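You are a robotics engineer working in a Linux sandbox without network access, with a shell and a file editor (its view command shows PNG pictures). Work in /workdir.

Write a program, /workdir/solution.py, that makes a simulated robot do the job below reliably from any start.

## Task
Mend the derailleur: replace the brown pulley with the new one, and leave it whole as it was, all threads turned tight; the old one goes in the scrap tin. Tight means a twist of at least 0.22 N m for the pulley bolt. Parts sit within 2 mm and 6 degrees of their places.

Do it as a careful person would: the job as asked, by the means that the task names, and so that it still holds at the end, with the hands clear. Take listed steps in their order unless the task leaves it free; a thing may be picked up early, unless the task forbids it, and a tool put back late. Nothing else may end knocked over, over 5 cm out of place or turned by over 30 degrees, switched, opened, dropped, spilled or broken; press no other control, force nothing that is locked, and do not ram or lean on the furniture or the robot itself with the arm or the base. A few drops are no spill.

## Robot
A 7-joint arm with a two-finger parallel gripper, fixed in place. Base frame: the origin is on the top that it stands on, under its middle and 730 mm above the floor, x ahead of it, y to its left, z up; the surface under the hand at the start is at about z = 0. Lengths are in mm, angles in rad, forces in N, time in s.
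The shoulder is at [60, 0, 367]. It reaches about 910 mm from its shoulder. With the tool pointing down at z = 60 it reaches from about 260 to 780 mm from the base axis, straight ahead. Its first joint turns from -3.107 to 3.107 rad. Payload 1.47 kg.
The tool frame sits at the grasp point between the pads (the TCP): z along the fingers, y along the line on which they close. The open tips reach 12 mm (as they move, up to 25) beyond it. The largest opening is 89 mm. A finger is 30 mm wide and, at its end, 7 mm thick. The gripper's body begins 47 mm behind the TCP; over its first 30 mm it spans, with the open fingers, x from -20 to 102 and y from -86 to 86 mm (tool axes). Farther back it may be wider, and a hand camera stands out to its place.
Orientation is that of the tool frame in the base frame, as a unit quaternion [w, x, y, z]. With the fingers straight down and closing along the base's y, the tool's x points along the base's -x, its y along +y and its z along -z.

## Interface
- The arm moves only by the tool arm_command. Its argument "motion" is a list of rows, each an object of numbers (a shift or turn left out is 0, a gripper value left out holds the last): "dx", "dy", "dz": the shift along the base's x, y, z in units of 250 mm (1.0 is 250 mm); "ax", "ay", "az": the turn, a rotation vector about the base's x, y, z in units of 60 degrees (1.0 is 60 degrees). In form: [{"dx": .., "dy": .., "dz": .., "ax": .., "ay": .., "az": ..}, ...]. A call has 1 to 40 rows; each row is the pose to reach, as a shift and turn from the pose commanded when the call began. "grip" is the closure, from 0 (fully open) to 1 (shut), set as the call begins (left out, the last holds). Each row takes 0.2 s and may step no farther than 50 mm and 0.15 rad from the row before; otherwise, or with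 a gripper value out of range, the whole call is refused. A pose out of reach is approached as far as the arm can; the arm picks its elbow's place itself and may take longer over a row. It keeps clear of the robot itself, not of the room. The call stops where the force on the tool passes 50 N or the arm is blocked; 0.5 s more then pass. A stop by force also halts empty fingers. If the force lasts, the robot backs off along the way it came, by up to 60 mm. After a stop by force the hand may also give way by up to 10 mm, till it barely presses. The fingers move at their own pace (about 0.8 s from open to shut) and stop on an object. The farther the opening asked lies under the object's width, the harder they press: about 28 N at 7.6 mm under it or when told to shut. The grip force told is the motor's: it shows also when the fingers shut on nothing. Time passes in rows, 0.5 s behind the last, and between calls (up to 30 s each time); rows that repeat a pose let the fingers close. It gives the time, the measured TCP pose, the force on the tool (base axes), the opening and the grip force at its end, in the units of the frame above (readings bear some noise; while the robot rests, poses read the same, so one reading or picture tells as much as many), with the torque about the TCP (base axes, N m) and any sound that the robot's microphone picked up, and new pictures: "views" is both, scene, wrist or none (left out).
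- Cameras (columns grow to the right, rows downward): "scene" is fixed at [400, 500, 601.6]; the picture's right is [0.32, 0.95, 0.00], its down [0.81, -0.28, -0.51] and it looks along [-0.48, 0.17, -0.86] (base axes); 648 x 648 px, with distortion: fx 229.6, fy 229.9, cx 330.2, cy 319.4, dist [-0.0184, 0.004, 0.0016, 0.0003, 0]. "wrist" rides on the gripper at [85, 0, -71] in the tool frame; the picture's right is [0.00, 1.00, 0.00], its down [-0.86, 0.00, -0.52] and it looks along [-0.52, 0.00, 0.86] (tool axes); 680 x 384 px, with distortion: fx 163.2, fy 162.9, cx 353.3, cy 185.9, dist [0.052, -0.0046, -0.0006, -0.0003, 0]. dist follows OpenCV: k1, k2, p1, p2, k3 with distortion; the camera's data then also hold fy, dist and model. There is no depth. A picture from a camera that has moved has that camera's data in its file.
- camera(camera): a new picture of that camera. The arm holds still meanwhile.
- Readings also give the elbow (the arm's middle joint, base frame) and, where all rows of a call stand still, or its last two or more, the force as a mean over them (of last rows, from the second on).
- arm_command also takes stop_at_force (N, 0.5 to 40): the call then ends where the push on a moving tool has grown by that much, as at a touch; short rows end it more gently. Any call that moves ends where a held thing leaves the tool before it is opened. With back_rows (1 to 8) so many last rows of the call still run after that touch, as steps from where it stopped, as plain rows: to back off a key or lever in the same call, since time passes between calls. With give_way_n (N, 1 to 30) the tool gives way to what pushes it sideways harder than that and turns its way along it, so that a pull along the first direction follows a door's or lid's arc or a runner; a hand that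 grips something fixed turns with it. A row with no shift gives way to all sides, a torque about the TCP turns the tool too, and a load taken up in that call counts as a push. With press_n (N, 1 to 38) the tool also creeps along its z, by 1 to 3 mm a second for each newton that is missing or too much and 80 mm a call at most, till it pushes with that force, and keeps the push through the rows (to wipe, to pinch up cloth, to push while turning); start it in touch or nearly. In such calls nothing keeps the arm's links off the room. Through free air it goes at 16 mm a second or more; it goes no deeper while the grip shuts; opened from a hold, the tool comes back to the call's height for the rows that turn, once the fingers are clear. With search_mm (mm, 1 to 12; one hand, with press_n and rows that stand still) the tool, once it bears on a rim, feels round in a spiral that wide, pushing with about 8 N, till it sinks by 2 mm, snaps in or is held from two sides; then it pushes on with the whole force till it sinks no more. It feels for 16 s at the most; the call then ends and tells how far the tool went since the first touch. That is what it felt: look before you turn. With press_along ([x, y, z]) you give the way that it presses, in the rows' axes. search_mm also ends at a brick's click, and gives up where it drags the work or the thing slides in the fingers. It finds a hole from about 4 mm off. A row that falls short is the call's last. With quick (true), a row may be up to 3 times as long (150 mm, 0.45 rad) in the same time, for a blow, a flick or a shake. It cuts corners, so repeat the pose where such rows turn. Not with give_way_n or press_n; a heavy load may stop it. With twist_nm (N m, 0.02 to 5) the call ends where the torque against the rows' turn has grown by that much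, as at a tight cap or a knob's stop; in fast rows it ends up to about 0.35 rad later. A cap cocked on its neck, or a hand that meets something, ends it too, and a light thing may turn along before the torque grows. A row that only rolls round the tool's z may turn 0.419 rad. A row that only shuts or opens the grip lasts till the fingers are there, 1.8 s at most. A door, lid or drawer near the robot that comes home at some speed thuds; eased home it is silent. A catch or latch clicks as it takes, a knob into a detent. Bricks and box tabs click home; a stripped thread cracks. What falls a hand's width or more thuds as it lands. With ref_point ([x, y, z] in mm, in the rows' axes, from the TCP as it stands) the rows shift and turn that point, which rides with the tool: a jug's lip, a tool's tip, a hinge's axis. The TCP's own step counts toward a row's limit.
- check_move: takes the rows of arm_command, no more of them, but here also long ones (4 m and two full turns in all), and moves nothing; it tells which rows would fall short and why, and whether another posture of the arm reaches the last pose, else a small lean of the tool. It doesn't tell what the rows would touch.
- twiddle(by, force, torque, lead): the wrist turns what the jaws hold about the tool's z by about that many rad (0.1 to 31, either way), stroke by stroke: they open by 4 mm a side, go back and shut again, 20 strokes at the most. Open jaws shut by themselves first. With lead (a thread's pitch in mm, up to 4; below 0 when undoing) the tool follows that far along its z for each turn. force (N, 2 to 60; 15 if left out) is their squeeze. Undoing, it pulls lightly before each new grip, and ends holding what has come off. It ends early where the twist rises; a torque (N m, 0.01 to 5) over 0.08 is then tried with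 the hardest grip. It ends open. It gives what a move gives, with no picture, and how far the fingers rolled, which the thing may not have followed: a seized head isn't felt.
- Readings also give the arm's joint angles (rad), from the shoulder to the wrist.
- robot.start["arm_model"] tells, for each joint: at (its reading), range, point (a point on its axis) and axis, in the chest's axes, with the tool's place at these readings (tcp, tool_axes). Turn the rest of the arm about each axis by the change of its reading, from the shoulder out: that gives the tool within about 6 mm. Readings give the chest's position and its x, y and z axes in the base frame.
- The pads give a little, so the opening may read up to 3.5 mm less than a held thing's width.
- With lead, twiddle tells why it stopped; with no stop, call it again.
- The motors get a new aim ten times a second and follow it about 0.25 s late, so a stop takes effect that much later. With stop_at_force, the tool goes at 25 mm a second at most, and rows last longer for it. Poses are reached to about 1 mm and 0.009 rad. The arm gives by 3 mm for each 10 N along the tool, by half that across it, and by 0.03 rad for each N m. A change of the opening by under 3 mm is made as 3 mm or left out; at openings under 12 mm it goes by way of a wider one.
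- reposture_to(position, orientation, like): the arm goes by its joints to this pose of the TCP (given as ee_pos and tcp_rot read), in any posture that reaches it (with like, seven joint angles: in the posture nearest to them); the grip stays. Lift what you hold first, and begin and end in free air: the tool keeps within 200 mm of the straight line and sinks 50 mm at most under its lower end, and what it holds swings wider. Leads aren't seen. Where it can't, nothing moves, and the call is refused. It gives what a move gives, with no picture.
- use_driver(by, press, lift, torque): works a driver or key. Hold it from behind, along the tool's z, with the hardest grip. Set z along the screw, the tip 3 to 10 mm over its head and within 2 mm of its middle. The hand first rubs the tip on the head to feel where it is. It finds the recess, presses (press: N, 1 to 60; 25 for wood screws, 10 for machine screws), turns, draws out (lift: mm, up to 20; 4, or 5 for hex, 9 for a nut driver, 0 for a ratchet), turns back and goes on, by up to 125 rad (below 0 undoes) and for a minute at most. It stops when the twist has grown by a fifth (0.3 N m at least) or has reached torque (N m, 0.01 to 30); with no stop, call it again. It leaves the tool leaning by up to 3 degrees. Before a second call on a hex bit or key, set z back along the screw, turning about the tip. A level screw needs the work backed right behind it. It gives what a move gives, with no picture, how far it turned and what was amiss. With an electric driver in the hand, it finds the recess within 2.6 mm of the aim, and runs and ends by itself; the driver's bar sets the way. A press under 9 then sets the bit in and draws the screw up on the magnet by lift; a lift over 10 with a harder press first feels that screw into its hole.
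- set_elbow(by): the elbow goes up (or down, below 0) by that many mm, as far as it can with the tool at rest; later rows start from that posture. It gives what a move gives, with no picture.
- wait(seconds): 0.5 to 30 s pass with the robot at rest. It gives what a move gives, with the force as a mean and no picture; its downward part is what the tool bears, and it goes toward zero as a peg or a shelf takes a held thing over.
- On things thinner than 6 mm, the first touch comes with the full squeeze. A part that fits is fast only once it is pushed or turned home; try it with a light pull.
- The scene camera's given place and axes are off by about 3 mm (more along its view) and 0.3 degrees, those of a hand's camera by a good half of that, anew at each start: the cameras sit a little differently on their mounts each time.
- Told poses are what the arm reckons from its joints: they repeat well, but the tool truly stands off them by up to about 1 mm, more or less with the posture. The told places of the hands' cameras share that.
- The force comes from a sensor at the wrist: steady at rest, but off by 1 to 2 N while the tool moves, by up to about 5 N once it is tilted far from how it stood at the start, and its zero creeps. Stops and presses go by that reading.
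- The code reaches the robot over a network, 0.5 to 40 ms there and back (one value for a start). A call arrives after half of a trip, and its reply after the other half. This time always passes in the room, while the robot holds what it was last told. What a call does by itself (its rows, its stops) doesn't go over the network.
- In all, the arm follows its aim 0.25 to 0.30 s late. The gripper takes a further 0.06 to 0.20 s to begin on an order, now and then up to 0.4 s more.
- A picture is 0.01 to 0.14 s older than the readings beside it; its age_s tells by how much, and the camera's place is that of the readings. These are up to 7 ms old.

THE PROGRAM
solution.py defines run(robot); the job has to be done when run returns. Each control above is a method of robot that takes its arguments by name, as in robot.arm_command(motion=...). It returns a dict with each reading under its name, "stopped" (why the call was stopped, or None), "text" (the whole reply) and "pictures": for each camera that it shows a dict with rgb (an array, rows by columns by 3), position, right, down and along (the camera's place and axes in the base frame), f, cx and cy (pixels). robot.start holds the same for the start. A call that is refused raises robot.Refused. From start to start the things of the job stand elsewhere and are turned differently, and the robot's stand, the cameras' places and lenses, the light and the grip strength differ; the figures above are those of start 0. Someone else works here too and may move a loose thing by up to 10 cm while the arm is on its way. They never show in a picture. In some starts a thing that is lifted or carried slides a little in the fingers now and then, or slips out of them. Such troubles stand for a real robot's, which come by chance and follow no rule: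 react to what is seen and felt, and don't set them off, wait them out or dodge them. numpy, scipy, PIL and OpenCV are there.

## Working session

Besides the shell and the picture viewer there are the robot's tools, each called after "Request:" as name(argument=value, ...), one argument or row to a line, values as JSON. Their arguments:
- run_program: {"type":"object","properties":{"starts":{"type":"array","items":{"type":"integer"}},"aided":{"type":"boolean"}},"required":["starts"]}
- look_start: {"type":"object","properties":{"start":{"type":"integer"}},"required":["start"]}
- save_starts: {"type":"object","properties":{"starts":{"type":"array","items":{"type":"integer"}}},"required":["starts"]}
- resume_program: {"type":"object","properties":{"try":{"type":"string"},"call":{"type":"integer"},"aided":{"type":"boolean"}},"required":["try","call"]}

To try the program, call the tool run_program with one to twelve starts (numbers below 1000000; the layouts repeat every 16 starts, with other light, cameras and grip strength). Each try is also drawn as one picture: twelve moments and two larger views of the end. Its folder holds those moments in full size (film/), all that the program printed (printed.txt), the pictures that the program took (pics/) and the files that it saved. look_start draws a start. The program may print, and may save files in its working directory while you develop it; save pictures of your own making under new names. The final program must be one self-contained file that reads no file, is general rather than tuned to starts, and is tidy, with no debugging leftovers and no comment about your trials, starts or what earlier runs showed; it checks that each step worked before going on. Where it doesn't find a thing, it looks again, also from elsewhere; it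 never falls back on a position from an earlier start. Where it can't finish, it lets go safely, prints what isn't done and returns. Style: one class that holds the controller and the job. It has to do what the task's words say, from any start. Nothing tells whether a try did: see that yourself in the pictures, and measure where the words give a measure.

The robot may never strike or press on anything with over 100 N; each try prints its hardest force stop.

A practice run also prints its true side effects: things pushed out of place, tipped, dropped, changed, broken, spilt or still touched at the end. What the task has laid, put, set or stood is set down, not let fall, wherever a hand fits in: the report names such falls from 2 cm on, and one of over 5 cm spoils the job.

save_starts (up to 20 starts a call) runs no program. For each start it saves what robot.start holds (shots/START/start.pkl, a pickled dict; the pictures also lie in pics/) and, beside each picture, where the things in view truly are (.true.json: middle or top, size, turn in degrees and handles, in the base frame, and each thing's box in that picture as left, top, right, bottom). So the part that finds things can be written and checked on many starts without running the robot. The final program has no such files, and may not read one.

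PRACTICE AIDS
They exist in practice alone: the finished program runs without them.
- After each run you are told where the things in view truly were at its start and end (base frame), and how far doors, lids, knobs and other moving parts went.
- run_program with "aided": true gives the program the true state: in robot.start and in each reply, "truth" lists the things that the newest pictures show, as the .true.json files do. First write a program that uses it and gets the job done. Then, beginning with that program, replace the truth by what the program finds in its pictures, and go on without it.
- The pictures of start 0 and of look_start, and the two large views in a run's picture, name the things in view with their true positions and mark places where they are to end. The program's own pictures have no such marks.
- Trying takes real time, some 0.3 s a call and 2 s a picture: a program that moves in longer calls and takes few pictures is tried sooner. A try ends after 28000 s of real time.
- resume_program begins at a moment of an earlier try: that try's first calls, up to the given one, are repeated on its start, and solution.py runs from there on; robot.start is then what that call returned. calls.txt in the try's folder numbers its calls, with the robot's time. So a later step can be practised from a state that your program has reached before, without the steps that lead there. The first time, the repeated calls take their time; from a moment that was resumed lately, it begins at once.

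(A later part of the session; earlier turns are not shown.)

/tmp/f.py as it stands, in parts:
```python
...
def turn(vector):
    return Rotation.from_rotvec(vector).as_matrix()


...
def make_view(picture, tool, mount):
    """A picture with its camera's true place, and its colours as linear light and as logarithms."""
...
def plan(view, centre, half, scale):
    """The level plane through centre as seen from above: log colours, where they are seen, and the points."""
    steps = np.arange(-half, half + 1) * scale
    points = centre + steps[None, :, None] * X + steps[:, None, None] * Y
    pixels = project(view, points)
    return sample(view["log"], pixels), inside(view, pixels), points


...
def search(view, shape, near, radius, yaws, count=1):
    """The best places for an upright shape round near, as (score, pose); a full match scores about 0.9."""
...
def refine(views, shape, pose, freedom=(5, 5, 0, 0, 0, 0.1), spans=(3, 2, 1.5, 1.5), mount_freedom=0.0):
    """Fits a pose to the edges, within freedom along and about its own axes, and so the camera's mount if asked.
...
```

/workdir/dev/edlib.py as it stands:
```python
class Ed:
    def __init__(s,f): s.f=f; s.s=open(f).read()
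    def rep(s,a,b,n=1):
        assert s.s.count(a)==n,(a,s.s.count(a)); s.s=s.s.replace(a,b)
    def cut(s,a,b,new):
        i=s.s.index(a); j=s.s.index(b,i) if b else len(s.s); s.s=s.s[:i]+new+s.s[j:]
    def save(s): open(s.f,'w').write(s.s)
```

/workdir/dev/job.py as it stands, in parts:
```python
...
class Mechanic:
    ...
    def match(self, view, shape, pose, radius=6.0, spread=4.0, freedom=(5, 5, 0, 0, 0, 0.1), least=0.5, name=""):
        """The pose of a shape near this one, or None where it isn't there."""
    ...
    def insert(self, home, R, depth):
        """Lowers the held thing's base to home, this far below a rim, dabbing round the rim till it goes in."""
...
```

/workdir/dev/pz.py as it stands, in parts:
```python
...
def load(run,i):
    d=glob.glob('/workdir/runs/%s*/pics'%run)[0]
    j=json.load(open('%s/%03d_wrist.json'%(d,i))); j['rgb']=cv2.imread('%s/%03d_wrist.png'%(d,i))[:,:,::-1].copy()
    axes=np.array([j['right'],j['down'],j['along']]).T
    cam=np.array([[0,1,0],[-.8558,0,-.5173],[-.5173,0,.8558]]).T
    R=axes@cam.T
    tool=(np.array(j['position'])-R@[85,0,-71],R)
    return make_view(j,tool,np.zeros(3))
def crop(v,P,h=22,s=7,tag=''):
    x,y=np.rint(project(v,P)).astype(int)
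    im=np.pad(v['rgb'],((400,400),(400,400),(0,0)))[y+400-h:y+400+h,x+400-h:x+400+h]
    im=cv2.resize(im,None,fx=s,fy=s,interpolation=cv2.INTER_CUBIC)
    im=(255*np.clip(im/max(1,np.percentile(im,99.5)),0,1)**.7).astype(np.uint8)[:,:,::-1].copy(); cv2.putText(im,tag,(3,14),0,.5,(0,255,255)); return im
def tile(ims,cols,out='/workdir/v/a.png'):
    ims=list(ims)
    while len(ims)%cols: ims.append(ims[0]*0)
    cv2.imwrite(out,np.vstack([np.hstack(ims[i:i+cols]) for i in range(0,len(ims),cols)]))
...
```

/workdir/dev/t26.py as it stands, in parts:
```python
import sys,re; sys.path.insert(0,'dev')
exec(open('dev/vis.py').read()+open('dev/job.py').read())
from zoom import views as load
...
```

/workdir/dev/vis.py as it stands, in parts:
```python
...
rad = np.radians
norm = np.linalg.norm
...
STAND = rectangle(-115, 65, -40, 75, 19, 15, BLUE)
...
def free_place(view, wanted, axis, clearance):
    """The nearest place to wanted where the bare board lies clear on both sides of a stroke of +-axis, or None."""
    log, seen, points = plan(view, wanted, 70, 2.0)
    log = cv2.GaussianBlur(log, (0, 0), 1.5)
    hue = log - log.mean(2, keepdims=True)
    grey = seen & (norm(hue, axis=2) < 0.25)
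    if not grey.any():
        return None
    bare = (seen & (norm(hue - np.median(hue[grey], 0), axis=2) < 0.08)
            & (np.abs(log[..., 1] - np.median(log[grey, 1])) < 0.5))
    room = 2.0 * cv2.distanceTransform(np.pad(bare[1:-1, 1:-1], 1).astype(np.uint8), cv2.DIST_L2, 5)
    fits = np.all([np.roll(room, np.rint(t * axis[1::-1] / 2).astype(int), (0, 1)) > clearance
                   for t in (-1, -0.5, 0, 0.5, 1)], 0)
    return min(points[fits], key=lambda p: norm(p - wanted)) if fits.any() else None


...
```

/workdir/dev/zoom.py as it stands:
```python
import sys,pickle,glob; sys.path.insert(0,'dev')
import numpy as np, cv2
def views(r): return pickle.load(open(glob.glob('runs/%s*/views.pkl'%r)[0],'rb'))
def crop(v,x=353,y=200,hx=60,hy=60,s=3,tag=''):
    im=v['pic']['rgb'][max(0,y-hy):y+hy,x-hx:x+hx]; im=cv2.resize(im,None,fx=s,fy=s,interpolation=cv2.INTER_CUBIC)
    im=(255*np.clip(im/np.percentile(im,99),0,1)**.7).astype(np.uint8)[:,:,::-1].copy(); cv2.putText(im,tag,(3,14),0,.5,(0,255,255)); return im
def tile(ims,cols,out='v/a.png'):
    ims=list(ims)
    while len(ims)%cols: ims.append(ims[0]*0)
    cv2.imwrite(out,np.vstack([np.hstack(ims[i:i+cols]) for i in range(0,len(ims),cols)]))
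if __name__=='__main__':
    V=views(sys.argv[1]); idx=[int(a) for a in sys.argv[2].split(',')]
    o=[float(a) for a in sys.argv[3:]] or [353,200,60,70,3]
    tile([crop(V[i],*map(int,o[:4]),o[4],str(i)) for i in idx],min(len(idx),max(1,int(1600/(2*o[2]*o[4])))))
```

```bash
cd /workdir; for d in runs/050_*; do echo -n "${d:9} "; grep "tighten\b.*\[\|twists" $d/log.txt | grep -v STEP | awk '{printf "%s  ", $NF}'; echo; done; echo; sed -n '/STEP 8/,/STEP 10/p' runs/050_start99/log.txt | cut -c1-140 | grep -v "match stand\|STOP"; echo; sed -n '/STEP 14/,/STEP 16/p' runs/050_start103/log.txt | cut -c1-260 | grep -v "match stand\|inspect key\|match block"
```

```text
start100 0.01]  -0.01]  0.35]  0.36]  
start101 -0.00]  0.01]  0.36]  0.35]  
start102 0.01]  0.01]  0.35]  0.36]  
start103 0.01]  -0.00]  -0.02]  0.37]  0.35]  
start104 0.01]  -0.01]  0.37]  0.35]  
start105 -0.00]  -0.00]  0.38]  0.35]  
start106 0.01]  0.01]  0.35]  0.35]  
start107 0.01]  0.02]  0.36]  0.36]  
start108 0.01]  0.02]  0.36]  0.35]  
start97 -0.00]  0.02]  0.35]  0.35]  
start98 -0.00]  -0.00]  0.36]  0.36]  
start99 0.01]  0.01]  0.35]  0.35]  

170/27 === STEP 8 fit_new_pulley [] t 483.60
173/28 match cage 0.96 [244.7 547.1] [-0.10 -0.09] -0.07
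175/29 match new pulley 0.96 [195.0 738.6] [1.25 1.04] -2.25
179/30 match pulley again 0.91 [195.2 738.5] [0.14 -0.19] 0.39
181/30 grasp new pulley [-0.34 0.31 -0.57] 45.30 [0.00 1.40 -0.40] 27.70
181/30    hold new pulley [-1.35 0.20 20.8] [-14.8 -11.2 105.3]
186/31 inspect [0.84 0.82 0.75 0.60 0.44 0.32 0.23] 0.84 [-0.20 0.20 -0.00]
186/31    hold new pulley [-1.11 0.07 20.9] [-14.8 -11.1 105.6]
188/31 dab new pulley [0.23 0.79 0.19] [-1.30 -1.00 5.60]
195/31 feel [268.6 523.0 72.0] 71.89 [-0.30 -0.50 4.10]
201/31 feel [220.7 571.2 72.0] 72.09 [-1.10 -1.90 5.80]
202/31 === STEP 9 plate_on [] t 530.90
205/32 match cage 0.97 [244.8 547.8] [0.07 -0.49] -0.68
207/33 match plate 0.57 [346.4 565.2] [0.60 0.81] -0.35
211/34 match plate again 0.67 [346.0 565.3] [0.35 0.21] -0.52
213/34 grasp plate [-0.14 0.64 -0.31] 4.00 [-0.20 0.40 1.00] 25.60
213/34    hold plate [-0.58 -0.27 30.4] [-0.15 -0.06 0.03]
218/35 inspect [0.58 0.62 0.65 0.65 0.62 0.58 0.54] 0.58 [0.49 -0.59 0.00]
218/35    hold plate [-0.10 0.32 30.4] [-0.15 -0.06 0.03]
220/35 dab plate [-0.18 0.62 -0.30] [0.00 -0.20 3.50]
227/35 feel [221.1 572.2 75.0] 74.49 [-0.30 -1.20 3.50]
233/35 feel [268.5 523.4 75.0] 74.69 [-0.30 -0.90 4.00]
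234/35 === STEP 10 bolt_to_cage [1.00] t 577.30

326/43 === STEP 14 tighten [1.00] t 907.50
329/44 match key 0.99 [155.6 598.1] [-2.15 -1.81] 0.36
332/45 match key again 0.99 [155.2 598.0] [0.18 0.37] -0.64
332/45 key lean [0.04 -0.00 1.00] [155.2 597.9 95.1]
335/45 grasp key [-0.53 0.44 0.48] 15.70 [-0.50 -1.00 0.10] 27.90
335/45    hold key [-0.88 -0.01 78.5] [0.06 -0.13 0.23]
339/46 match cage 0.90 [315.9 477.8] [1.69 0.52] -0.11
339/46    hold key [-0.94 -0.06 79.5] [0.10 -0.17 0.23]
342/47    hold key [-0.94 -0.06 79.2] [0.10 -0.17 0.23]
342/47 match cage again 0.84 [315.6 478.3] [0.61 -0.23] 0.09
344/47    STOP arm_command stopped in row 11: the force on the tool changed by as much as was ask [292.1 502.9 158.1] [-0.20 -0.70 0.00] 15.70
345/47    STOP arm_command stopped in row 8: the torque grew by the amount asked [292.2 502.6 157.8] [-0.10 -1.20 0.00] 15.70
345/47 seat 0 -1.11 [-0.75 0.23 1.40] -18.81 [-0.10 -1.20 0.00] -0.01 stopped in row 8: the torque grew by the amount asked; the c
380/47 twists [0.00 0.08 0.00 -0.02 -0.01 -0.01 -0.03 -0.03 -0.04 -0.02 -0.02 -0.01 -0.01 -0.02 -0.02 -0.03 -0.03 -0.02 -0.03 -0.03 -0.03 -0.04 -0.03 -0.02 -0.03 -0.04 -0.03 -0.03 -0.03 -0.03 -0.03 -0.02 -0.03 -0.03 -0.02]
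381/47 leave [0.10 -1.30 3.20] [0.10 -0.20 -0.22]
384/47 RETRY tighten
386/48 match cage 0.88 [312.1 476.9] [1.64 0.87] 0.27
386/48    hold key [-1.24 -0.01 79.3] [0.06 -0.38 0.23]
389/49    hold key [-1.24 -0.01 79.4] [0.06 -0.38 0.23]
389/49 match cage again 0.83 [311.9 477.7] [0.78 -0.40] 0.13
391/49    STOP arm_command stopped in row 10: the force on the tool changed by as much as was ask [287.4 502.5 158.9] [-0.60 -0.90 -0.10] 15.70
392/49    STOP arm_command stopped in row 8: the torque grew by the amount asked [288.7 502.0 156.5] [-0.50 -0.90 0.30] 15.70
392/49 seat 0 -0.53 [-0.56 0.20 2.91] -19.50 [-0.50 -0.90 0.30] -0.03 stopped in row 8: the torque grew by the amount asked; the c
403/49 twists [0.00 0.02 0.18 0.22 0.25 0.27 0.30 0.32 0.31 0.34 0.37]
404/49 leave [-0.40 -3.30 5.30] [-0.05 -0.06 -0.03]
407/49 === STEP 15 tighten [-1.00] t 1001.10
409/50 match cage 0.87 [312.3 477.1] [1.75 0.92] 0.17
409/50    hold key [-1.18 0.45 79.5] [-0.26 -0.34 0.23]
412/51    hold key [-1.17 0.44 78.8] [-0.26 -0.34 0.23]
412/51 match cage again 0.87 [312.1 477.7] [0.57 -0.32] 0.05
414/51    STOP arm_command stopped in row 11: the force on the tool changed by as much as was ask [336.7 455.4 158.1] [0.20 -0.60 0.60] 15.70
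415/51    STOP arm_command stopped in row 9: the torque grew by the amount asked [337.2 455.3 156.2] [-0.30 -0.60 0.50] 15.70
415/51 seat 0 -0.67 [-0.44 0.33 2.57] -19.78 [-0.30 -0.60 0.50] -0.02 stopped in row 9: the torque grew by the amount asked; the c
426/51 twists [0.00 0.13 0.18 0.21 0.23 0.24 0.26 0.30 0.31 0.33 0.35]
427/51 leave [-0.30 -1.70 3.80] [0.00 -0.07 -0.04]
430/51 === STEP 16 return_key [] t 1027.50
```

```bash
cd /workdir; sed -n '/STEP 9/,/STEP 10/p' runs/050_start97/log.txt | cut -c1-140 | grep -v "match stand\|feel\|hold"; echo; sed -n '/STEP 6/,/STEP 7/p' runs/050_start102/log.txt | cut -c1-140 | grep -v "match stand\|hold"; python3 - <<'E'
import sys; sys.path.insert(0,'dev')
from zoom import views
from pz import *
V=views('050_start99')
ims=[]
for i in range(32,min(len(V),48)):
    v=make_view(V[i]['pic'],V[i]['tool'],V[i]['mount']); ims.append(crop(v,np.array([220.5,572,70]),36,2,'%d c%d'%(i,V[i]['call'])))
tile(ims,8)
E
```

```text
202/31 === STEP 9 plate_on [] t 535.00
205/32 match cage 0.98 [314.4 477.1] [0.05 -0.21] -0.01
207/33 match plate 0.82 [416.1 494.5] [-0.34 0.50] -0.37
211/34 match plate again 0.17 [414.7 494.4] [0.98 1.05] 1.83
218/36 survey plate [0.64 0.61 0.48] [493.1 517.0 9.00]
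219/36 RETRY pick_plate
222/37 match plate 0.79 [493.3 517.6] [0.38 -0.59] -2.95
226/38 match plate again 0.72 [492.4 518.4] [1.07 0.19] -0.31
228/38 grasp plate [0.14 0.16 0.19] 3.90 [0.00 0.10 0.30] 25.40
233/39 inspect [0.68 0.71 0.73 0.73 0.69 0.64 0.58] 0.68 [0.84 -0.13 0.00]
235/39 dab plate [0.02 0.53 -0.20] [-0.80 -0.10 3.10]
249/39 === STEP 10 bolt_to_cage [1.00] t 604.10

137/19 === STEP 6 plate_aside [] t 438.30
140/20 bare board [346.0 565.7 9.00] [346.0 565.7 9.00]
142/21 match plate 0.91 [244.0 549.3] [0.09 -0.85] -0.02
146/22 match plate again 0.62 [243.9 549.2] [-0.02 0.11] -0.01
148/22 grasp plate [-0.25 0.23 -0.41] 4.00 [-0.10 -0.20 0.00] 25.50
151/22    STOP arm_command stopped in row 3: the held thing left the tool [346.0 566.0 142.1] [0.00 0.20 0.20] 0.00
151/22 SLIP the plate slipped out of the fingers [346.0 566.0 142.1]
154/24 bare board [346.0 565.7 9.00] [346.0 565.7 9.00]
156/25 match plate 0.45 [242.3 550.7] [2.20 0.13] 0.34
160/27 match plate 0.37 [246.6 559.3] [3.03 -9.04] -3.05
164/28 match plate again 0.42 [242.0 550.8] [0.24 0.22] -0.34
166/28 grasp plate [-0.22 0.25 0.29] 0.00 [-0.20 -0.20 -0.10] 22.50
174/30 survey plate [0.45 0.41 0.40] [345.8 574.8 19.0]
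180/32 survey plate [0.56 0.53 0.50] [349.8 573.0 19.0]
186/34 survey plate [0.38 0.36 0.36] [415.0 454.0 70.0]
192/36 survey plate [0.69 0.65 0.47] [354.3 571.4 9.00]
193/36 RETRY pick_plate
196/37 match plate 0.70 [353.5 571.0] [0.20 0.84] -2.13
200/39 match plate 0.71 [353.5 570.8] [-0.17 0.11] -0.10
200/39 fallen [353.2 570.7 8.77] 129.79 [-1.08 2.16 0.01]
204/40 match plate again 0.62 [353.5 570.9] [-0.05 -0.38] 0.06
206/40 grasp plate [0.02 -0.03 -0.18] 4.00 [-0.10 -0.10 -0.10] 25.00
211/41 inspect [0.95 0.94 0.91 0.86 0.78 0.70 0.62] 0.95 [-1.18 -0.45 0.00]
215/41 === STEP 7 scrap_old_pulley [] t 547.70
```

View /workdir/v/a.png

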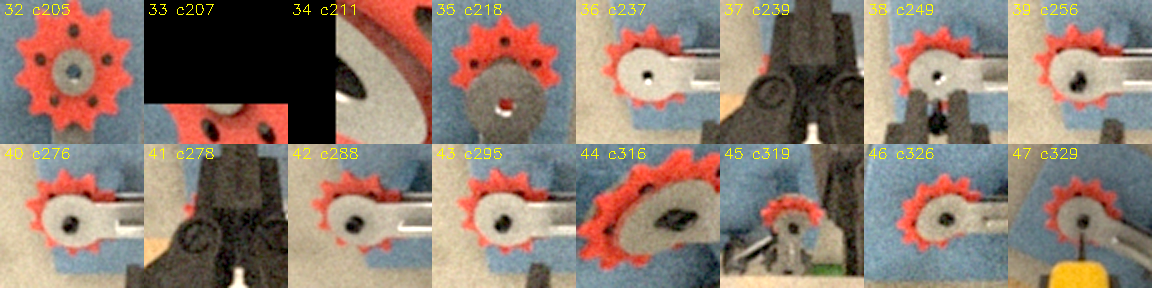

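```bash
cd /workdir; python3 dev/final.py; cp solution.py dev/solution_final_b.py; python3 -m py_compile solution.py; grep -n "^ *#" solution.py | cut -c1-130; grep -n "open(\|import \|print(" solution.py
```

```text
unused in search {'score'}
1292 lines
16:# Geometry. A pose is a pair (position, rotation matrix) in the base frame.
55:# Outlines. Each row is a point on the rim of an upright prism: x, y, top, its outward normal (3),
56:# the bottom (seen instead of the top on the camera's side) and the tint (3) that fades outward.
142:# Pictures.
320:# The arm.
361:# Things to find: outline, heights at which it may rest, turn after which it looks the same, least score from afar.
377:# Where a thing's tip is when it is not upright, and how its shaft dips toward there.
380:# Lying things: the grips (along, up, width) from above, across and then lengthwise; the grip from behind, its lean.
386:# What is in the fingers' way: in whose frame, from which corner to which, and how high.
410:    # Moving.
442:        # The arm's own aim is not told, so it is taken as the running mean of where the tool lands.
499:    # Seeing.
657:    # Holding. self.held is (name, pose in the tool's frame, opening).
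735:    # Things that have slipped out of the fingers.
824:    # The key.
966:    # The bolts.
1066:        # It may have lodged between the fingers' links, so they are opened low over the board first.
1109:    # The plate and the pulleys.
1231:    # The job.
7:import cv2
8:import numpy as np
9:from scipy.spatial.transform import Rotation
1240:                print("Trying again:", mishap)
1274:                    print("Could not put the load down:", error)
1283:            print("The pulley is replaced and both bolts are tight.")
1285:            print("Stopped:", error)
1286:            print("Not done:", "; ".join(step[0] for step in steps))
```

Request:
run_program(
  starts=[109,110,111,112,113,114,115,116,117,118,119,120],
)

```text
start 109: the program ran to its end; ended at 1019 s after 410 calls; force stops 0; side effects: none; picture: runs/051_start109/film.png
truly, at the start (base frame, mm): black pulley middle [304.0, 418.0, 68.0], turned 135.0 degrees; new pulley middle [230.0, 633.0, 23.0], turned 135.0 degrees; cage plate middle [279.0, 442.0, 77.0], turned 135.0 degrees; brown pulley middle [255.0, 466.0, 68.0], turned 135.0 degrees; scrap tin top [491.0, 343.0, 13.0], turned 135.0 degrees; tee handle hex key middle [118.0, 563.0, 58.0], turned 135.0 degrees; clamped derailleur middle [285.0, 412.0, 38.0], turned 135.0 degrees; repair board middle [308.0, 470.0, 22.0], turned 135.0 degrees; derailleur leaflet middle [233.0, 177.0, 144.0], turned 110.0 degrees
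truly, at the end (base frame, mm): black pulley middle [305.0, 418.0, 68.0], turned 130.0 degrees; new pulley middle [257.0, 467.0, 68.0], turned 137.0 degrees; cage plate middle [280.0, 443.0, 77.0], turned 135.0 degrees; brown pulley middle [491.0, 344.0, 17.0], turned 56.0 degrees; scrap tin top [492.0, 343.0, 13.0], turned 135.0 degrees; tee handle hex key middle [118.0, 564.0, 58.0], turned 134.0 degrees; repair board middle [308.0, 470.0, 22.0], turned 135.0 degrees; clamped derailleur middle [286.0, 413.0, 38.0], turned 135.0 degrees; derailleur leaflet middle [232.0, 176.0, 144.0], turned 110.0 degrees
The pulley is replaced and both bolts are tight.

start 110: the program ran to its end; ended at 1096 s after 407 calls; force stops 0; side effects: none; picture: runs/051_start110/film.png
truly, at the start (base frame, mm): black pulley middle [268.0, 524.0, 68.0], turned 135.0 degrees; new pulley middle [194.0, 739.0, 23.0], turned 135.0 degrees; cage plate middle [244.0, 548.0, 77.0], turned 135.0 degrees; brown pulley middle [220.0, 572.0, 68.0], turned 135.0 degrees; scrap tin top [456.0, 449.0, 13.0], turned 135.0 degrees; derailleur leaflet middle [155.0, 269.0, 133.0], turned 145.0 degrees; tee handle hex key middle [82.0, 669.0, 58.0], turned 135.0 degrees; clamped derailleur middle [249.0, 518.0, 38.0], turned 135.0 degrees; repair board middle [272.0, 576.0, 22.0], turned 135.0 degrees
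truly, at the end (base frame, mm): black pulley middle [268.0, 526.0, 68.0], turned 130.0 degrees; new pulley middle [220.0, 574.0, 68.0], turned 136.0 degrees; cage plate middle [244.0, 550.0, 77.0], turned 135.0 degrees; brown pulley middle [455.0, 449.0, 17.0], turned 35.0 degrees; scrap tin top [456.0, 450.0, 13.0], turned 135.0 degrees; tee handle hex key middle [81.0, 667.0, 58.0], turned 135.0 degrees; repair board middle [272.0, 577.0, 22.0], turned 135.0 degrees; clamped derailleur middle [250.0, 520.0, 38.0], turned 135.0 degrees; derailleur leaflet middle [155.0, 269.0, 133.0], turned 145.0 degrees
The pulley is replaced and both bolts are tight.

start 111: the program ran to its end; ended at 1034 s after 410 calls; force stops 0; side effects: none; picture: runs/051_start111/film.png
truly, at the start (base frame, mm): black pulley middle [268.0, 524.0, 68.0], turned 135.0 degrees; new pulley middle [194.0, 739.0, 23.0], turned 135.0 degrees; cage plate middle [244.0, 548.0, 77.0], turned 135.0 degrees; scrap tin top [456.0, 449.0, 13.0], turned 135.0 degrees; scrap tin middle [456.0, 449.0, 21.0], turned 135.0 degrees; derailleur leaflet middle [164.0, 283.0, 133.0], turned 136.0 degrees
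truly, at the end (base frame, mm): black pulley middle [268.0, 525.0, 68.0], turned 133.0 degrees; new pulley middle [220.0, 574.0, 68.0], turned 137.0 degrees; cage plate middle [243.0, 550.0, 77.0], turned 135.0 degrees; pulley bolt middle [220.0, 573.0, 70.0], turned 90.0 degrees; brown pulley middle [455.0, 450.0, 17.0], turned 35.0 degrees; scrap tin top [456.0, 450.0, 13.0], turned 135.0 degrees; tee handle hex key middle [80.0, 668.0, 58.0], turned 135.0 degrees; repair board middle [272.0, 577.0, 22.0], turned 135.0 degrees; clamped derailleur middle [249.0, 519.0, 38.0], turned 135.0 degrees; derailleur leaflet middle [164.0, 283.0, 133.0], turned 136.0 degrees
The pulley is replaced and both bolts are tight.

start 112: the program ran to its end; ended at 1672 s after 669 calls; force stops 0; side effects: none; picture: runs/051_start112/film.png
truly, at the start (base frame, mm): black pulley middle [232.0, 489.0, 68.0], turned 135.0 degrees; new pulley middle [159.0, 704.0, 23.0], turned 135.0 degrees; cage plate middle [208.0, 513.0, 77.0], turned 135.0 degrees; brown pulley middle [184.0, 537.0, 68.0], turned 135.0 degrees; scrap tin top [421.0, 414.0, 13.0], turned 135.0 degrees; derailleur leaflet middle [153.0, 257.0, 133.0], turned 133.0 degrees; clamped derailleur middle [214.0, 483.0, 38.0], turned 135.0 degrees; tee handle hex key middle [47.0, 634.0, 58.0], turned 135.0 degrees; repair board middle [237.0, 541.0, 22.0], turned 135.0 degrees; scrap tin middle [421.0, 414.0, 21.0], turned 135.0 degrees
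truly, at the end (base frame, mm): black pulley middle [234.0, 491.0, 68.0], turned 135.0 degrees; new pulley middle [187.0, 540.0, 68.0], turned 135.0 degrees; cage plate middle [211.0, 515.0, 77.0], turned 135.0 degrees; pulley bolt middle [187.0, 540.0, 70.0], turned 63.0 degrees; brown pulley middle [420.0, 414.0, 17.0], turned 37.0 degrees; scrap tin top [421.0, 415.0, 13.0], turned 135.0 degrees; tee handle hex key middle [46.0, 632.0, 58.0], turned 134.0 degrees; repair board middle [237.0, 542.0, 22.0], turned 135.0 degrees; clamped derailleur middle [216.0, 485.0, 38.0], turned 135.0 degrees; derailleur leaflet middle [153.0, 257.0, 133.0], turned 133.0 degrees
Trying again: the bolt slipped out of the fingers
Trying again: the plate slipped out of the fingers
The pulley is replaced and both bolts are tight.

start 113: the program ran to its end; ended at 1006 s after 402 calls; force stops 0; side effects: none; picture: runs/051_start113/film.png
truly, at the start (base frame, mm): black pulley middle [339.0, 453.0, 68.0], turned 135.0 degrees; new pulley middle [265.0, 668.0, 23.0], turned 135.0 degrees; cage plate middle [315.0, 477.0, 77.0], turned 135.0 degrees; pulley bolt middle [339.0, 453.0, 70.0], turned 135.0 degrees; pulley bolt middle [291.0, 501.0, 70.0], turned 135.0 degrees; brown pulley middle [291.0, 501.0, 68.0], turned 135.0 degrees; scrap tin top [527.0, 378.0, 13.0], turned 135.0 degrees; derailleur leaflet middle [217.0, 242.0, 133.0], turned 135.0 degrees; clamped derailleur middle [320.0, 447.0, 38.0], turned 135.0 degrees; repair board middle [343.0, 506.0, 22.0], turned 135.0 degrees; tee handle hex key middle [153.0, 599.0, 58.0], turned 135.0 degrees; scrap tin middle [527.0, 378.0, 21.0], turned 135.0 degrees
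truly, at the end (base frame, mm): black pulley middle [339.0, 454.0, 68.0], turned 136.0 degrees; new pulley middle [291.0, 502.0, 68.0], turned 174.0 degrees; cage plate middle [315.0, 478.0, 77.0], turned 135.0 degrees; brown pulley middle [527.0, 379.0, 17.0], turned 34.0 degrees; scrap tin top [527.0, 379.0, 13.0], turned 135.0 degrees; tee handle hex key middle [151.0, 597.0, 58.0], turned 135.0 degrees; repair board middle [343.0, 506.0, 22.0], turned 135.0 degrees; clamped derailleur middle [321.0, 448.0, 38.0], turned 135.0 degrees; derailleur leaflet middle [217.0, 242.0, 133.0], turned 135.0 degrees
The pulley is replaced and both bolts are tight.

start 114: the program ran to its end; ended at 1049 s after 416 calls; force stops 0; side effects: none; picture: runs/051_start114/film.png
truly, at the start (base frame, mm): black pulley middle [268.0, 524.0, 68.0], turned 135.0 degrees; new pulley middle [194.0, 739.0, 23.0], turned 135.0 degrees; cage plate middle [244.0, 548.0, 77.0], turned 135.0 degrees; pulley bolt middle [268.0, 524.0, 70.0], turned 135.0 degrees; pulley bolt middle [220.0, 572.0, 70.0], turned 135.0 degrees; brown pulley middle [220.0, 572.0, 68.0], turned 135.0 degrees; scrap tin top [456.0, 449.0, 13.0], turned 135.0 degrees; derailleur leaflet middle [179.0, 256.0, 133.0], turned 135.0 degrees; clamped derailleur middle [249.0, 518.0, 38.0], turned 135.0 degrees; scrap tin middle [456.0, 449.0, 21.0], turned 135.0 degrees; repair board middle [272.0, 576.0, 22.0], turned 135.0 degrees; tee handle hex key middle [82.0, 669.0, 58.0], turned 135.0 degrees
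truly, at the end (base frame, mm): black pulley middle [268.0, 525.0, 68.0], turned 133.0 degrees; new pulley middle [220.0, 573.0, 68.0], turned 135.0 degrees; cage plate middle [244.0, 549.0, 77.0], turned 135.0 degrees; pulley bolt middle [221.0, 573.0, 70.0], turned 81.0 degrees; brown pulley middle [457.0, 449.0, 17.0], turned 53.0 degrees; scrap tin top [456.0, 449.0, 13.0], turned 135.0 degrees; tee handle hex key middle [80.0, 668.0, 58.0], turned 134.0 degrees; repair board middle [272.0, 577.0, 22.0], turned 135.0 degrees; clamped derailleur middle [250.0, 519.0, 38.0], turned 135.0 degrees; derailleur leaflet middle [179.0, 256.0, 133.0], turned 135.0 degrees
The pulley is replaced and both bolts are tight.

start 115: the program ran to its end; ended at 1162 s after 473 calls; force stops 1, the hardest at 50 N; side effects: none; picture: runs/051_start115/film.png
truly, at the start (base frame, mm): black pulley middle [268.0, 524.0, 68.0], turned 135.0 degrees; new pulley middle [194.0, 739.0, 23.0], turned 135.0 degrees; cage plate middle [244.0, 548.0, 77.0], turned 135.0 degrees; pulley bolt middle [268.0, 524.0, 70.0], turned 135.0 degrees; scrap tin top [456.0, 449.0, 13.0], turned 135.0 degrees; scrap tin middle [456.0, 449.0, 21.0], turned 135.0 degrees; derailleur leaflet middle [135.0, 270.0, 133.0], turned 130.0 degrees; clamped derailleur middle [249.0, 518.0, 38.0], turned 135.0 degrees
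truly, at the end (base frame, mm): black pulley middle [270.0, 523.0, 68.0], turned 128.0 degrees; new pulley middle [222.0, 571.0, 68.0], turned 126.0 degrees; cage plate middle [246.0, 547.0, 77.0], turned 135.0 degrees; pulley bolt middle [223.0, 571.0, 70.0], turned -156.0 degrees; brown pulley middle [457.0, 449.0, 17.0], turned 36.0 degrees; scrap tin top [458.0, 448.0, 13.0], turned 135.0 degrees; tee handle hex key middle [84.0, 667.0, 58.0], turned 135.0 degrees; repair board middle [274.0, 575.0, 22.0], turned 135.0 degrees; clamped derailleur middle [252.0, 517.0, 38.0], turned 135.0 degrees; derailleur leaflet middle [135.0, 270.0, 133.0], turned 130.0 degrees
Trying again: the bolt slipped out of the fingers
The pulley is replaced and both bolts are tight.

start 116: the program ran to its end; ended at 1006 s after 387 calls; force stops 0; side effects: none; picture: runs/051_start116/film.png
truly, at the start (base frame, mm): black pulley middle [303.0, 489.0, 68.0], turned 135.0 degrees; new pulley middle [230.0, 704.0, 23.0], turned 135.0 degrees; cage plate middle [279.0, 513.0, 77.0], turned 135.0 degrees; brown pulley middle [255.0, 537.0, 68.0], turned 135.0 degrees; scrap tin top [491.0, 414.0, 13.0], turned 135.0 degrees; derailleur leaflet middle [172.0, 238.0, 133.0], turned 144.0 degrees; tee handle hex key middle [117.0, 634.0, 58.0], turned 135.0 degrees; clamped derailleur middle [284.0, 483.0, 38.0], turned 135.0 degrees; repair board middle [307.0, 541.0, 22.0], turned 135.0 degrees
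truly, at the end (base frame, mm): black pulley middle [303.0, 490.0, 68.0], turned 137.0 degrees; new pulley middle [255.0, 538.0, 68.0], turned 138.0 degrees; cage plate middle [279.0, 514.0, 77.0], turned 135.0 degrees; pulley bolt middle [256.0, 538.0, 70.0], turned 82.0 degrees; brown pulley middle [490.0, 414.0, 17.0], turned 34.0 degrees; scrap tin top [491.0, 414.0, 13.0], turned 135.0 degrees; tee handle hex key middle [116.0, 633.0, 58.0], turned 134.0 degrees; repair board middle [307.0, 541.0, 22.0], turned 135.0 degrees; clamped derailleur middle [285.0, 483.0, 38.0], turned 135.0 degrees; derailleur leaflet middle [172.0, 238.0, 133.0], turned 144.0 degrees
The pulley is replaced and both bolts are tight.

start 117: the program ran to its end; ended at 986 s after 391 calls; force stops 0; side effects: none; picture: runs/051_start117/film.png
truly, at the start (base frame, mm): black pulley middle [339.0, 383.0, 68.0], turned 135.0 degrees; new pulley middle [265.0, 598.0, 23.0], turned 135.0 degrees; cage plate middle [315.0, 407.0, 77.0], turned 135.0 degrees; pulley bolt middle [339.0, 383.0, 70.0], turned 135.0 degrees; pulley bolt middle [291.0, 431.0, 70.0], turned 135.0 degrees; brown pulley middle [291.0, 431.0, 68.0], turned 135.0 degrees; scrap tin top [527.0, 308.0, 13.0], turned 135.0 degrees; derailleur leaflet middle [265.0, 95.0, 137.0], turned 114.0 degrees; scrap tin middle [527.0, 308.0, 21.0], turned 135.0 degrees; clamped derailleur middle [320.0, 377.0, 38.0], turned 135.0 degrees
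truly, at the end (base frame, mm): black pulley middle [339.0, 383.0, 68.0], turned 137.0 degrees; new pulley middle [291.0, 431.0, 68.0], turned 136.0 degrees; cage plate middle [314.0, 408.0, 77.0], turned 135.0 degrees; brown pulley middle [526.0, 308.0, 17.0], turned 35.0 degrees; scrap tin top [527.0, 308.0, 13.0], turned 135.0 degrees; tee handle hex key middle [152.0, 527.0, 58.0], turned 135.0 degrees; repair board middle [343.0, 435.0, 22.0], turned 135.0 degrees; clamped derailleur middle [321.0, 377.0, 38.0], turned 135.0 degrees
The pulley is replaced and both bolts are tight.

start 118: the program ran to its end; ended at 444 s after 143 calls; force stops 0; side effects: none; picture: runs/051_start118/film.png
truly, at the start (base frame, mm): black pulley middle [268.0, 524.0, 68.0], turned 135.0 degrees; new pulley middle [194.0, 739.0, 23.0], turned 135.0 degrees; cage plate middle [244.0, 548.0, 77.0], turned 135.0 degrees; pulley bolt middle [220.0, 572.0, 70.0], turned 135.0 degrees; brown pulley middle [220.0, 572.0, 68.0], turned 135.0 degrees; scrap tin top [456.0, 449.0, 13.0], turned 135.0 degrees; clamped derailleur middle [249.0, 518.0, 38.0], turned 135.0 degrees; tee handle hex key middle [82.0, 669.0, 58.0], turned 135.0 degrees; repair board middle [272.0, 576.0, 22.0], turned 135.0 degrees; derailleur leaflet middle [158.0, 258.0, 133.0], turned 140.0 degrees; scrap tin middle [456.0, 449.0, 21.0], turned 135.0 degrees
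truly, at the end (base frame, mm): black pulley middle [268.0, 524.0, 68.0], turned 134.0 degrees; new pulley middle [194.0, 739.0, 23.0], turned 135.0 degrees; cage plate middle [244.0, 549.0, 77.0], turned 135.0 degrees; pulley bolt middle [343.0, 648.0, 19.0], turned 75.0 degrees; pulley bolt middle [315.0, 676.0, 19.0], turned 77.0 degrees; brown pulley middle [220.0, 573.0, 68.0], turned 133.0 degrees; scrap tin top [456.0, 449.0, 13.0], turned 135.0 degrees; clamped derailleur middle [249.0, 518.0, 38.0], turned 135.0 degrees; repair board middle [272.0, 577.0, 22.0], turned 135.0 degrees; scrap tin middle [456.0, 449.0, 21.0], turned 135.0 degrees; tee handle hex key middle [80.0, 668.0, 58.0], turned 135.0 degrees; derailleur leaflet middle [158.0, 258.0, 133.0], turned 140.0 degrees
Stopped: there is no room on the board
Not done: take the plate off; put the brown pulley in the tin; fit the new pulley; put the plate back; insert the brown pulley's bolt; run in the brown pulley's bolt; insert the black pulley's bolt; run in the black pulley's bolt; tighten the brown pulley's bolt; tighten the black pulley's bolt; put the key back

start 119: the program ran to its end; ended at 1076 s after 431 calls; force stops 0; side effects: none; picture: runs/051_start119/film.png
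truly, at the start (base frame, mm): black pulley middle [339.0, 453.0, 68.0], turned 135.0 degrees; new pulley middle [265.0, 668.0, 23.0], turned 135.0 degrees; cage plate middle [314.0, 477.0, 77.0], turned 135.0 degrees; pulley bolt middle [339.0, 453.0, 70.0], turned 135.0 degrees; pulley bolt middle [290.0, 501.0, 70.0], turned 135.0 degrees; brown pulley middle [290.0, 501.0, 68.0], turned 135.0 degrees; scrap tin top [527.0, 379.0, 13.0], turned 135.0 degrees; derailleur leaflet middle [178.0, 226.0, 133.0], turned 141.0 degrees
truly, at the end (base frame, mm): black pulley middle [338.0, 454.0, 68.0], turned 135.0 degrees; new pulley middle [290.0, 502.0, 68.0], turned 135.0 degrees; cage plate middle [314.0, 478.0, 77.0], turned 135.0 degrees; pulley bolt middle [290.0, 502.0, 70.0], turned 82.0 degrees; brown pulley middle [525.0, 378.0, 17.0], turned 35.0 degrees; scrap tin top [527.0, 379.0, 13.0], turned 135.0 degrees; tee handle hex key middle [150.0, 597.0, 58.0], turned 135.0 degrees; repair board middle [343.0, 506.0, 22.0], turned 135.0 degrees; clamped derailleur middle [320.0, 448.0, 38.0], turned 135.0 degrees; derailleur leaflet middle [178.0, 226.0, 133.0], turned 141.0 degrees
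The pulley is replaced and both bolts are tight.

start 120: the program ran to its end; ended at 1052 s after 394 calls; force stops 0; side effects: none; picture: runs/051_start120/film.png
truly, at the start (base frame, mm): black pulley middle [339.0, 453.0, 68.0], turned 135.0 degrees; new pulley middle [265.0, 668.0, 23.0], turned 135.0 degrees; cage plate middle [314.0, 477.0, 77.0], turned 135.0 degrees; brown pulley middle [290.0, 501.0, 68.0], turned 135.0 degrees; scrap tin top [527.0, 379.0, 13.0], turned 135.0 degrees; tee handle hex key middle [153.0, 599.0, 58.0], turned 135.0 degrees; linen napkin middle [-403.0, 590.0, 131.0], its own corners [[-407.0, 358.0, 132.0], [-190.0, 570.0, 134.0], [-394.0, 799.0, 131.0], [-613.0, 587.0, 131.0]], 100% lying open
truly, at the end (base frame, mm): black pulley middle [338.0, 454.0, 68.0], turned 134.0 degrees; new pulley middle [291.0, 502.0, 68.0], turned 140.0 degrees; cage plate middle [314.0, 478.0, 77.0], turned 135.0 degrees; pulley bolt middle [291.0, 502.0, 70.0], turned 85.0 degrees; brown pulley middle [526.0, 379.0, 17.0], turned 36.0 degrees; scrap tin top [527.0, 379.0, 13.0], turned 135.0 degrees; tee handle hex key middle [150.0, 597.0, 58.0], turned 135.0 degrees; repair board middle [343.0, 506.0, 22.0], turned 135.0 degrees; clamped derailleur middle [320.0, 448.0, 38.0], turned 135.0 degrees; derailleur leaflet middle [235.0, 214.0, 133.0], turned 136.0 degrees
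The pulley is replaced and both bolts are tight.
```

```bash
cd /workdir; ls runs/051_start118/pics | grep wrist.png | tail -4 | tr '\n' ' '; grep -n -i "force\|stop" runs/051_start115/calls.txt | head; ls runs/051_start115/pics | grep wrist.png | cut -c1-3 | tr '\n' ' '; grep -n "twiddle\|repost" runs/051_start115/calls.txt | tr '\n' ';'; python3 - <<'E'
import sys,glob,re; sys.path.insert(0,'dev')
from pz import *
idx=sorted(int(f[-13:-10]) for f in glob.glob('runs/051_start118/pics/*wrist.png'))[-3:]
ims=[]
for i in idx[:2]:
    v=load('051_start118',i); ims.append(v['rgb'][:,:,::-1].copy())
    log,seen,pts=plan(v,np.array([346,566,9.]),70,2.); log=cv2.GaussianBlur(log,(0,0),1.5); hue=log-log.mean(2,keepdims=True)
    print(i,'hue at centre',hue[70,70],norm(hue[70,70]),log[70,70], 'pct',np.percentile(norm(hue,axis=2)[seen],[5,25,50,75]))
tile(ims,2)
E
```

```text
154_wrist.png 168_wrist.png 170_wrist.png 172_wrist.png 000 005 009 012 017 021 023 026 030 039 042 065 069 092 097 110 112 129 151 153 169 177 179 183 190 198 200 204 212 219 221 225 233 253 255 259 266 299 301 309 311 313 321 330 332 334 336 338 355 357 376 399 401 412 420 442 445 452 455 484 487 508 512 96:96 205.5 s twiddle;98:98 258.5 s twiddle;131:131 374.8 s twiddle;133:133 426.9 s twiddle;342:342 803.2 s twiddle;344:344 864.0 s twiddle;383:383 967.2 s twiddle;385:385 1028.8 s twiddle;168 hue at centre [ 0.15590858  0.04883933 -0.20474789] 0.26194364 [0.47696733 0.36989808 0.11631086] pct [0.0864713  0.17440742 0.26566803 0.27535653]
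170 hue at centre [ 0.15672576  0.04994455 -0.2066703 ] 0.2641402 [0.38279212 0.2760109  0.01939605] pct [0.07690294 0.17466142 0.25696611 0.26854856]
```

View /workdir/v/a.png

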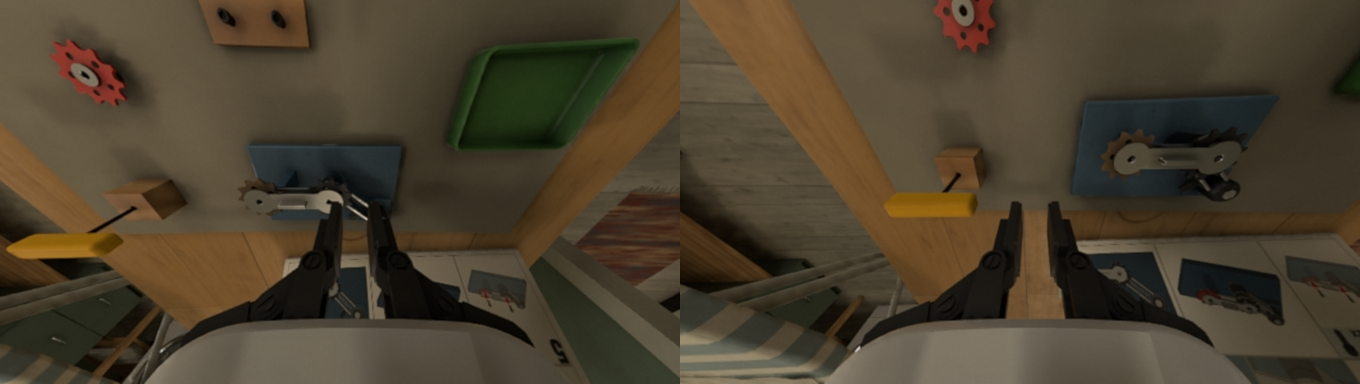

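```bash
cd /workdir; python3 - <<'E'
import sys; sys.path.insert(0,'dev')
from edlib import Ed
e=Ed('dev/vis.py')
e.cut('    grey = seen &','    room = 2.0','''    near = seen & (norm(points - wanted, axis=2) < 100)
    if not near.any():
        return None
    samples = hue[near][::16]
    board = samples[np.argmax(np.sum(norm(samples[:, None] - samples, axis=2) < 0.04, 1))]
    bare = seen & (norm(hue - board, axis=2) < 0.08)
    bare &= np.abs(log[..., 1] - np.median(log[bare & near, 1])) < 0.5
''')
e.rep('''    """The nearest place to wanted where the bare board lies clear on both sides of a stroke of +-axis, or None."""''','''    """The nearest place to wanted where the bare board lies clear on both sides of a stroke of +-axis, or None.

    The board is what has the commonest hue round there."""''')
e.save()
E
cat > dev/t27.py <<'E'
import sys,re,glob,time; sys.path.insert(0,'dev')
from pz import *
from zoom import views
out=[]
for f in sorted(glob.glob('runs/037*/log.txt')+glob.glob('runs/050*/log.txt')+glob.glob('runs/047*/log.txt')):
    run=f.split('/')[1]; V=views(run); done=set()
    for l in open(f):
        g=re.match(r'\d+/(\d+) bare board \[(.*?)\] (?:\[(.*?)\]|None)',l)
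        if not g or len(done)>1: continue
        k=int(g[1]); done.add(k); w=np.array(g[2].split(),float); v=make_view(V[k]['pic'],V[k]['tool'],V[k]['mount'])
        t=time.time(); p=free_place(v,w,34*np.array([-.707,.707,0]),33)
        out.append('%s:%s'%(run[9:],'None' if p is None else '%.0f'%norm(p-w)))
print(' '.join(out),time.time()-t)
for i,w in ((168,(346,566,9)),(170,(191,658,9)),(172,(385,605,9))):
    print(i,free_place(load('051_start118',i),np.array(w,float),34*np.array([-.707,.707,0]),33))
E
python3 dev/t27.py; sed -n '262,345p' runs/051_start115/calls.txt | awk '{printf "%s:%s ", $1,$2}'; python3 - <<'E'
import sys; sys.path.insert(0,'dev')
from pz import *
ims=[]
for i in (299,301,309,311,313,321,330,332,334,336,338,355):
    v=load('051_start115',i); im=v['rgb'][30:300,190:520]
    im=(255*np.clip(im/np.percentile(im,99.5),0,1)**.7).astype(np.uint8)[:,:,::-1].copy(); cv2.putText(im,'%d %s'%(i,v['tool'][0].round()),(3,14),0,.5,(0,255,255)); ims.append(im)
tile(ims,4)
E
```

```text
262:621.5 263:623.0 264:623.9 265:625.1 266:626.1 267:629.9 268:630.8 269:632.0 270:633.3 271:634.9 272:635.4 273:637.6 274:639.3 275:640.4 276:641.3 277:642.3 278:646.3 279:647.5 280:648.6 281:650.0 282:651.1 283:652.1 284:653.1 285:654.0 286:657.8 287:658.8 288:659.7 289:660.9 290:662.8 291:664.6 292:665.5 293:666.5 294:667.5 295:672.1 296:673.1 297:674.6 298:675.6 299:676.6 300:677.5 301:678.6 302:680.1 303:684.2 304:690.1 305:690.9 306:692.0 307:693.3 308:696.1 309:699.3 310:701.2 311:703.0 312:703.8 313:704.9 314:706.2 315:707.3 316:708.3 317:709.5 318:710.4 319:711.7 320:714.0 321:718.0 322:724.1 323:724.9 324:726.0 325:727.3 326:730.2 327:731.9 328:732.9 329:737.7 330:738.5 331:739.2 332:741.4 333:743.5 334:746.5 335:747.7 336:748.6 337:749.9 338:750.6 339:752.1 340:753.1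 341:754.2 342:803.2 343:806.1 344:864.0 345:866.9 Traceback (most recent call last):
  File "/workdir/dev/t27.py", line 6, in <module>
    run=f.split('/')[1]; V=views(run); done=set()
                           ~~~~~^^^^^
  File "/workdir/dev/zoom.py", line 3, in views
    def views(r): return pickle.load(open(glob.glob('runs/%s*/views.pkl'%r)[0],'rb'))
                                          ~~~~~~~~~~~~~~~~~~~~~~~~~~~~~~~~~^^^
IndexError: list index out of range
```

View /workdir/v/a.png

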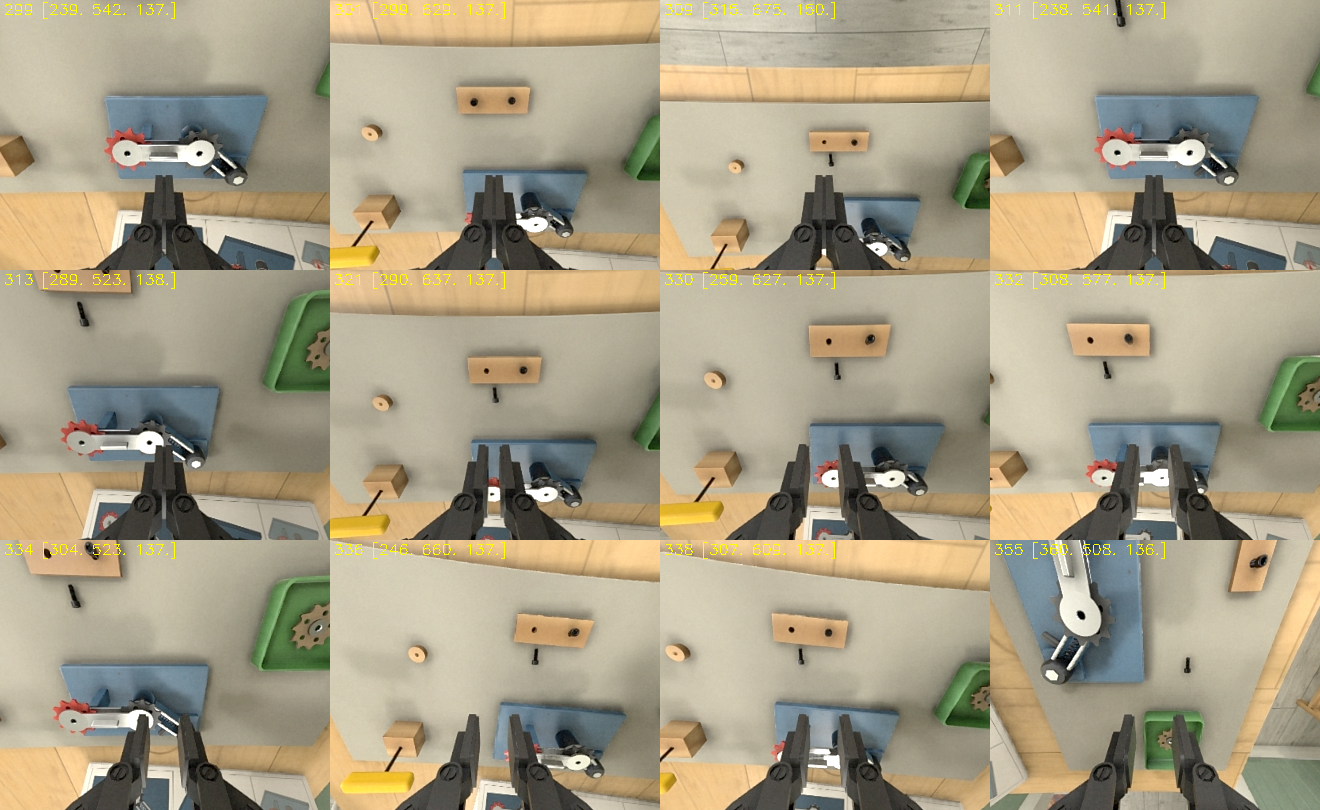

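```bash
cd /workdir; sed -i "s/    run=f.split('\/')\[1\]; V=views(run); done=set()/    run=f.split('\/')[1]\n    if not glob.glob('runs\/%s\/views.pkl'%run): continue\n    V=views(run); done=set()/" dev/t27.py; python3 dev/t27.py; python3 - <<'E'
import sys,glob; sys.path.insert(0,'dev')
from pz import *
idx=sorted(int(f[-13:-10]) for f in glob.glob('runs/051_start115/pics/*wrist.png'))
pose=(np.array([244,548,0.]),turn(rad(135)*Z))
for i in idx:
    if i<255: continue
    v=load('051_start115',i); s,p=search(v,STAND,pose[0],8,rad(np.array([133,135,137])))[0]
    p=refine([v],STAND,p)[0]
    print(i,round(s,2),p[0][:2].round(1),'tool',v['tool'][0].round(),end=' | ')
E
echo; sed -n '296,346p' runs/051_start115/calls.txt | awk '$3!="arm_command"{printf "%s:%s:%s ", $1,$2,$3}'
```

```text
72:0 73:0 76:0 78:0 81:0 82:0 92:0 92:0 100:0 100:0 101:0 102:0 102:0 103:0 104:0 105:0 106:0 107:0 108:0 97:0 98:0 99:0 0.020479679107666016
168 [346. 566.   9.]
170 [181. 672.   9.]
172 [405. 583.   9.]
255 0.7 [247.5 547.1] tool [374. 541. 137.] | 259 0.53 [247.6 545.4] tool [349. 564.  57.] | 266 0.83 [247.2 546.6] tool [246. 548. 126.] | 299 0.89 [243.1 546.4] tool [239. 542. 137.] | 301 0.62 [245.6 548.6] tool [299. 629. 137.] | 309 0.48 [246.5 550.7] tool [315. 675. 150.] | 311 0.89 [243.4 546.3] tool [238. 541. 137.] | 313 0.79 [242.5 546.2] tool [289. 523. 138.] | 321 0.53 [245.8 549. ] tool [290. 637. 137.] | 330 0.69 [245.3 548.2] tool [259. 627. 137.] | 332 0.66 [245.1 548.7] tool [308. 577. 137.] | 334 0.75 [242.3 545.8] tool [304. 523. 137.] | 336 0.68 [245.4 548.1] tool [246. 660. 137.] | 338 0.67 [245.7 548.7] tool [307. 609. 137.] | 355 0.66 [247.4 547.2] tool [360. 508. 136.] | 357 0.62 [247.8 548.6] tool [417. 564. 136.] | 376 0.87 [245.5 544.9] tool [238. 541. 137.] |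 399 0.89 [245.5 544.6] tool [240. 540. 137.] | 401 0.65 [247.9 547.7] tool [298. 629. 137.] | 412 0.8 [245.  544.6] tool [271. 521. 132.] | 420 0.89 [245.2 544.3] tool [241. 539. 137.] | 442 0.8 [243.5 546.7] tool [ 68. 654. 138.] | 445 0.49 [245.6 548.9] tool [ 87. 668. 139.] | 452 0.96 [246.5 543.8] tool [128. 639. 191.] | 455 0.91 [246.8 544. ] tool [222. 570. 172.] | 484 0.96 [246.7 544.2] tool [130. 638. 189.] | 487 0.85 [247.  544.2] tool [271. 523. 172.] | 508 0.09 [234.6 535.9] tool [148. 667. 190.] | 512 0.29 [234.2 560.5] tool [ 84. 667. 141.] | 
296:673.1:s 297:674.6:s 298:675.6:s 299:676.6:s 300:677.5:s 301:678.6:s 302:680.1:s 303:684.2:s 304:690.1:s 305:690.9:s 306:692.0:s 307:693.3:s 308:696.1:s 309:699.3:s 310:701.2:s 311:703.0:s 312:703.8:s 313:704.9:s 314:706.2:s 315:707.3:s 316:708.3:s 317:709.5:s 318:710.4:s 319:711.7:s 320:714.0:s 321:718.0:s 322:724.1:s 323:724.9:s 324:726.0:s 325:727.3:s 326:730.2:s 327:731.9:s 328:732.9:s 329:737.7:s 330:738.5:s 331:739.2:s 332:741.4:s 333:743.5:s 334:746.5:s 335:747.7:s 336:748.6:s 337:749.9:s 338:750.6:s 339:752.1:s 340:753.1:s 341:754.2:s 342:803.2:s 343:806.1:s 344:864.0:s 345:866.9:s 346:867.9:s 
```

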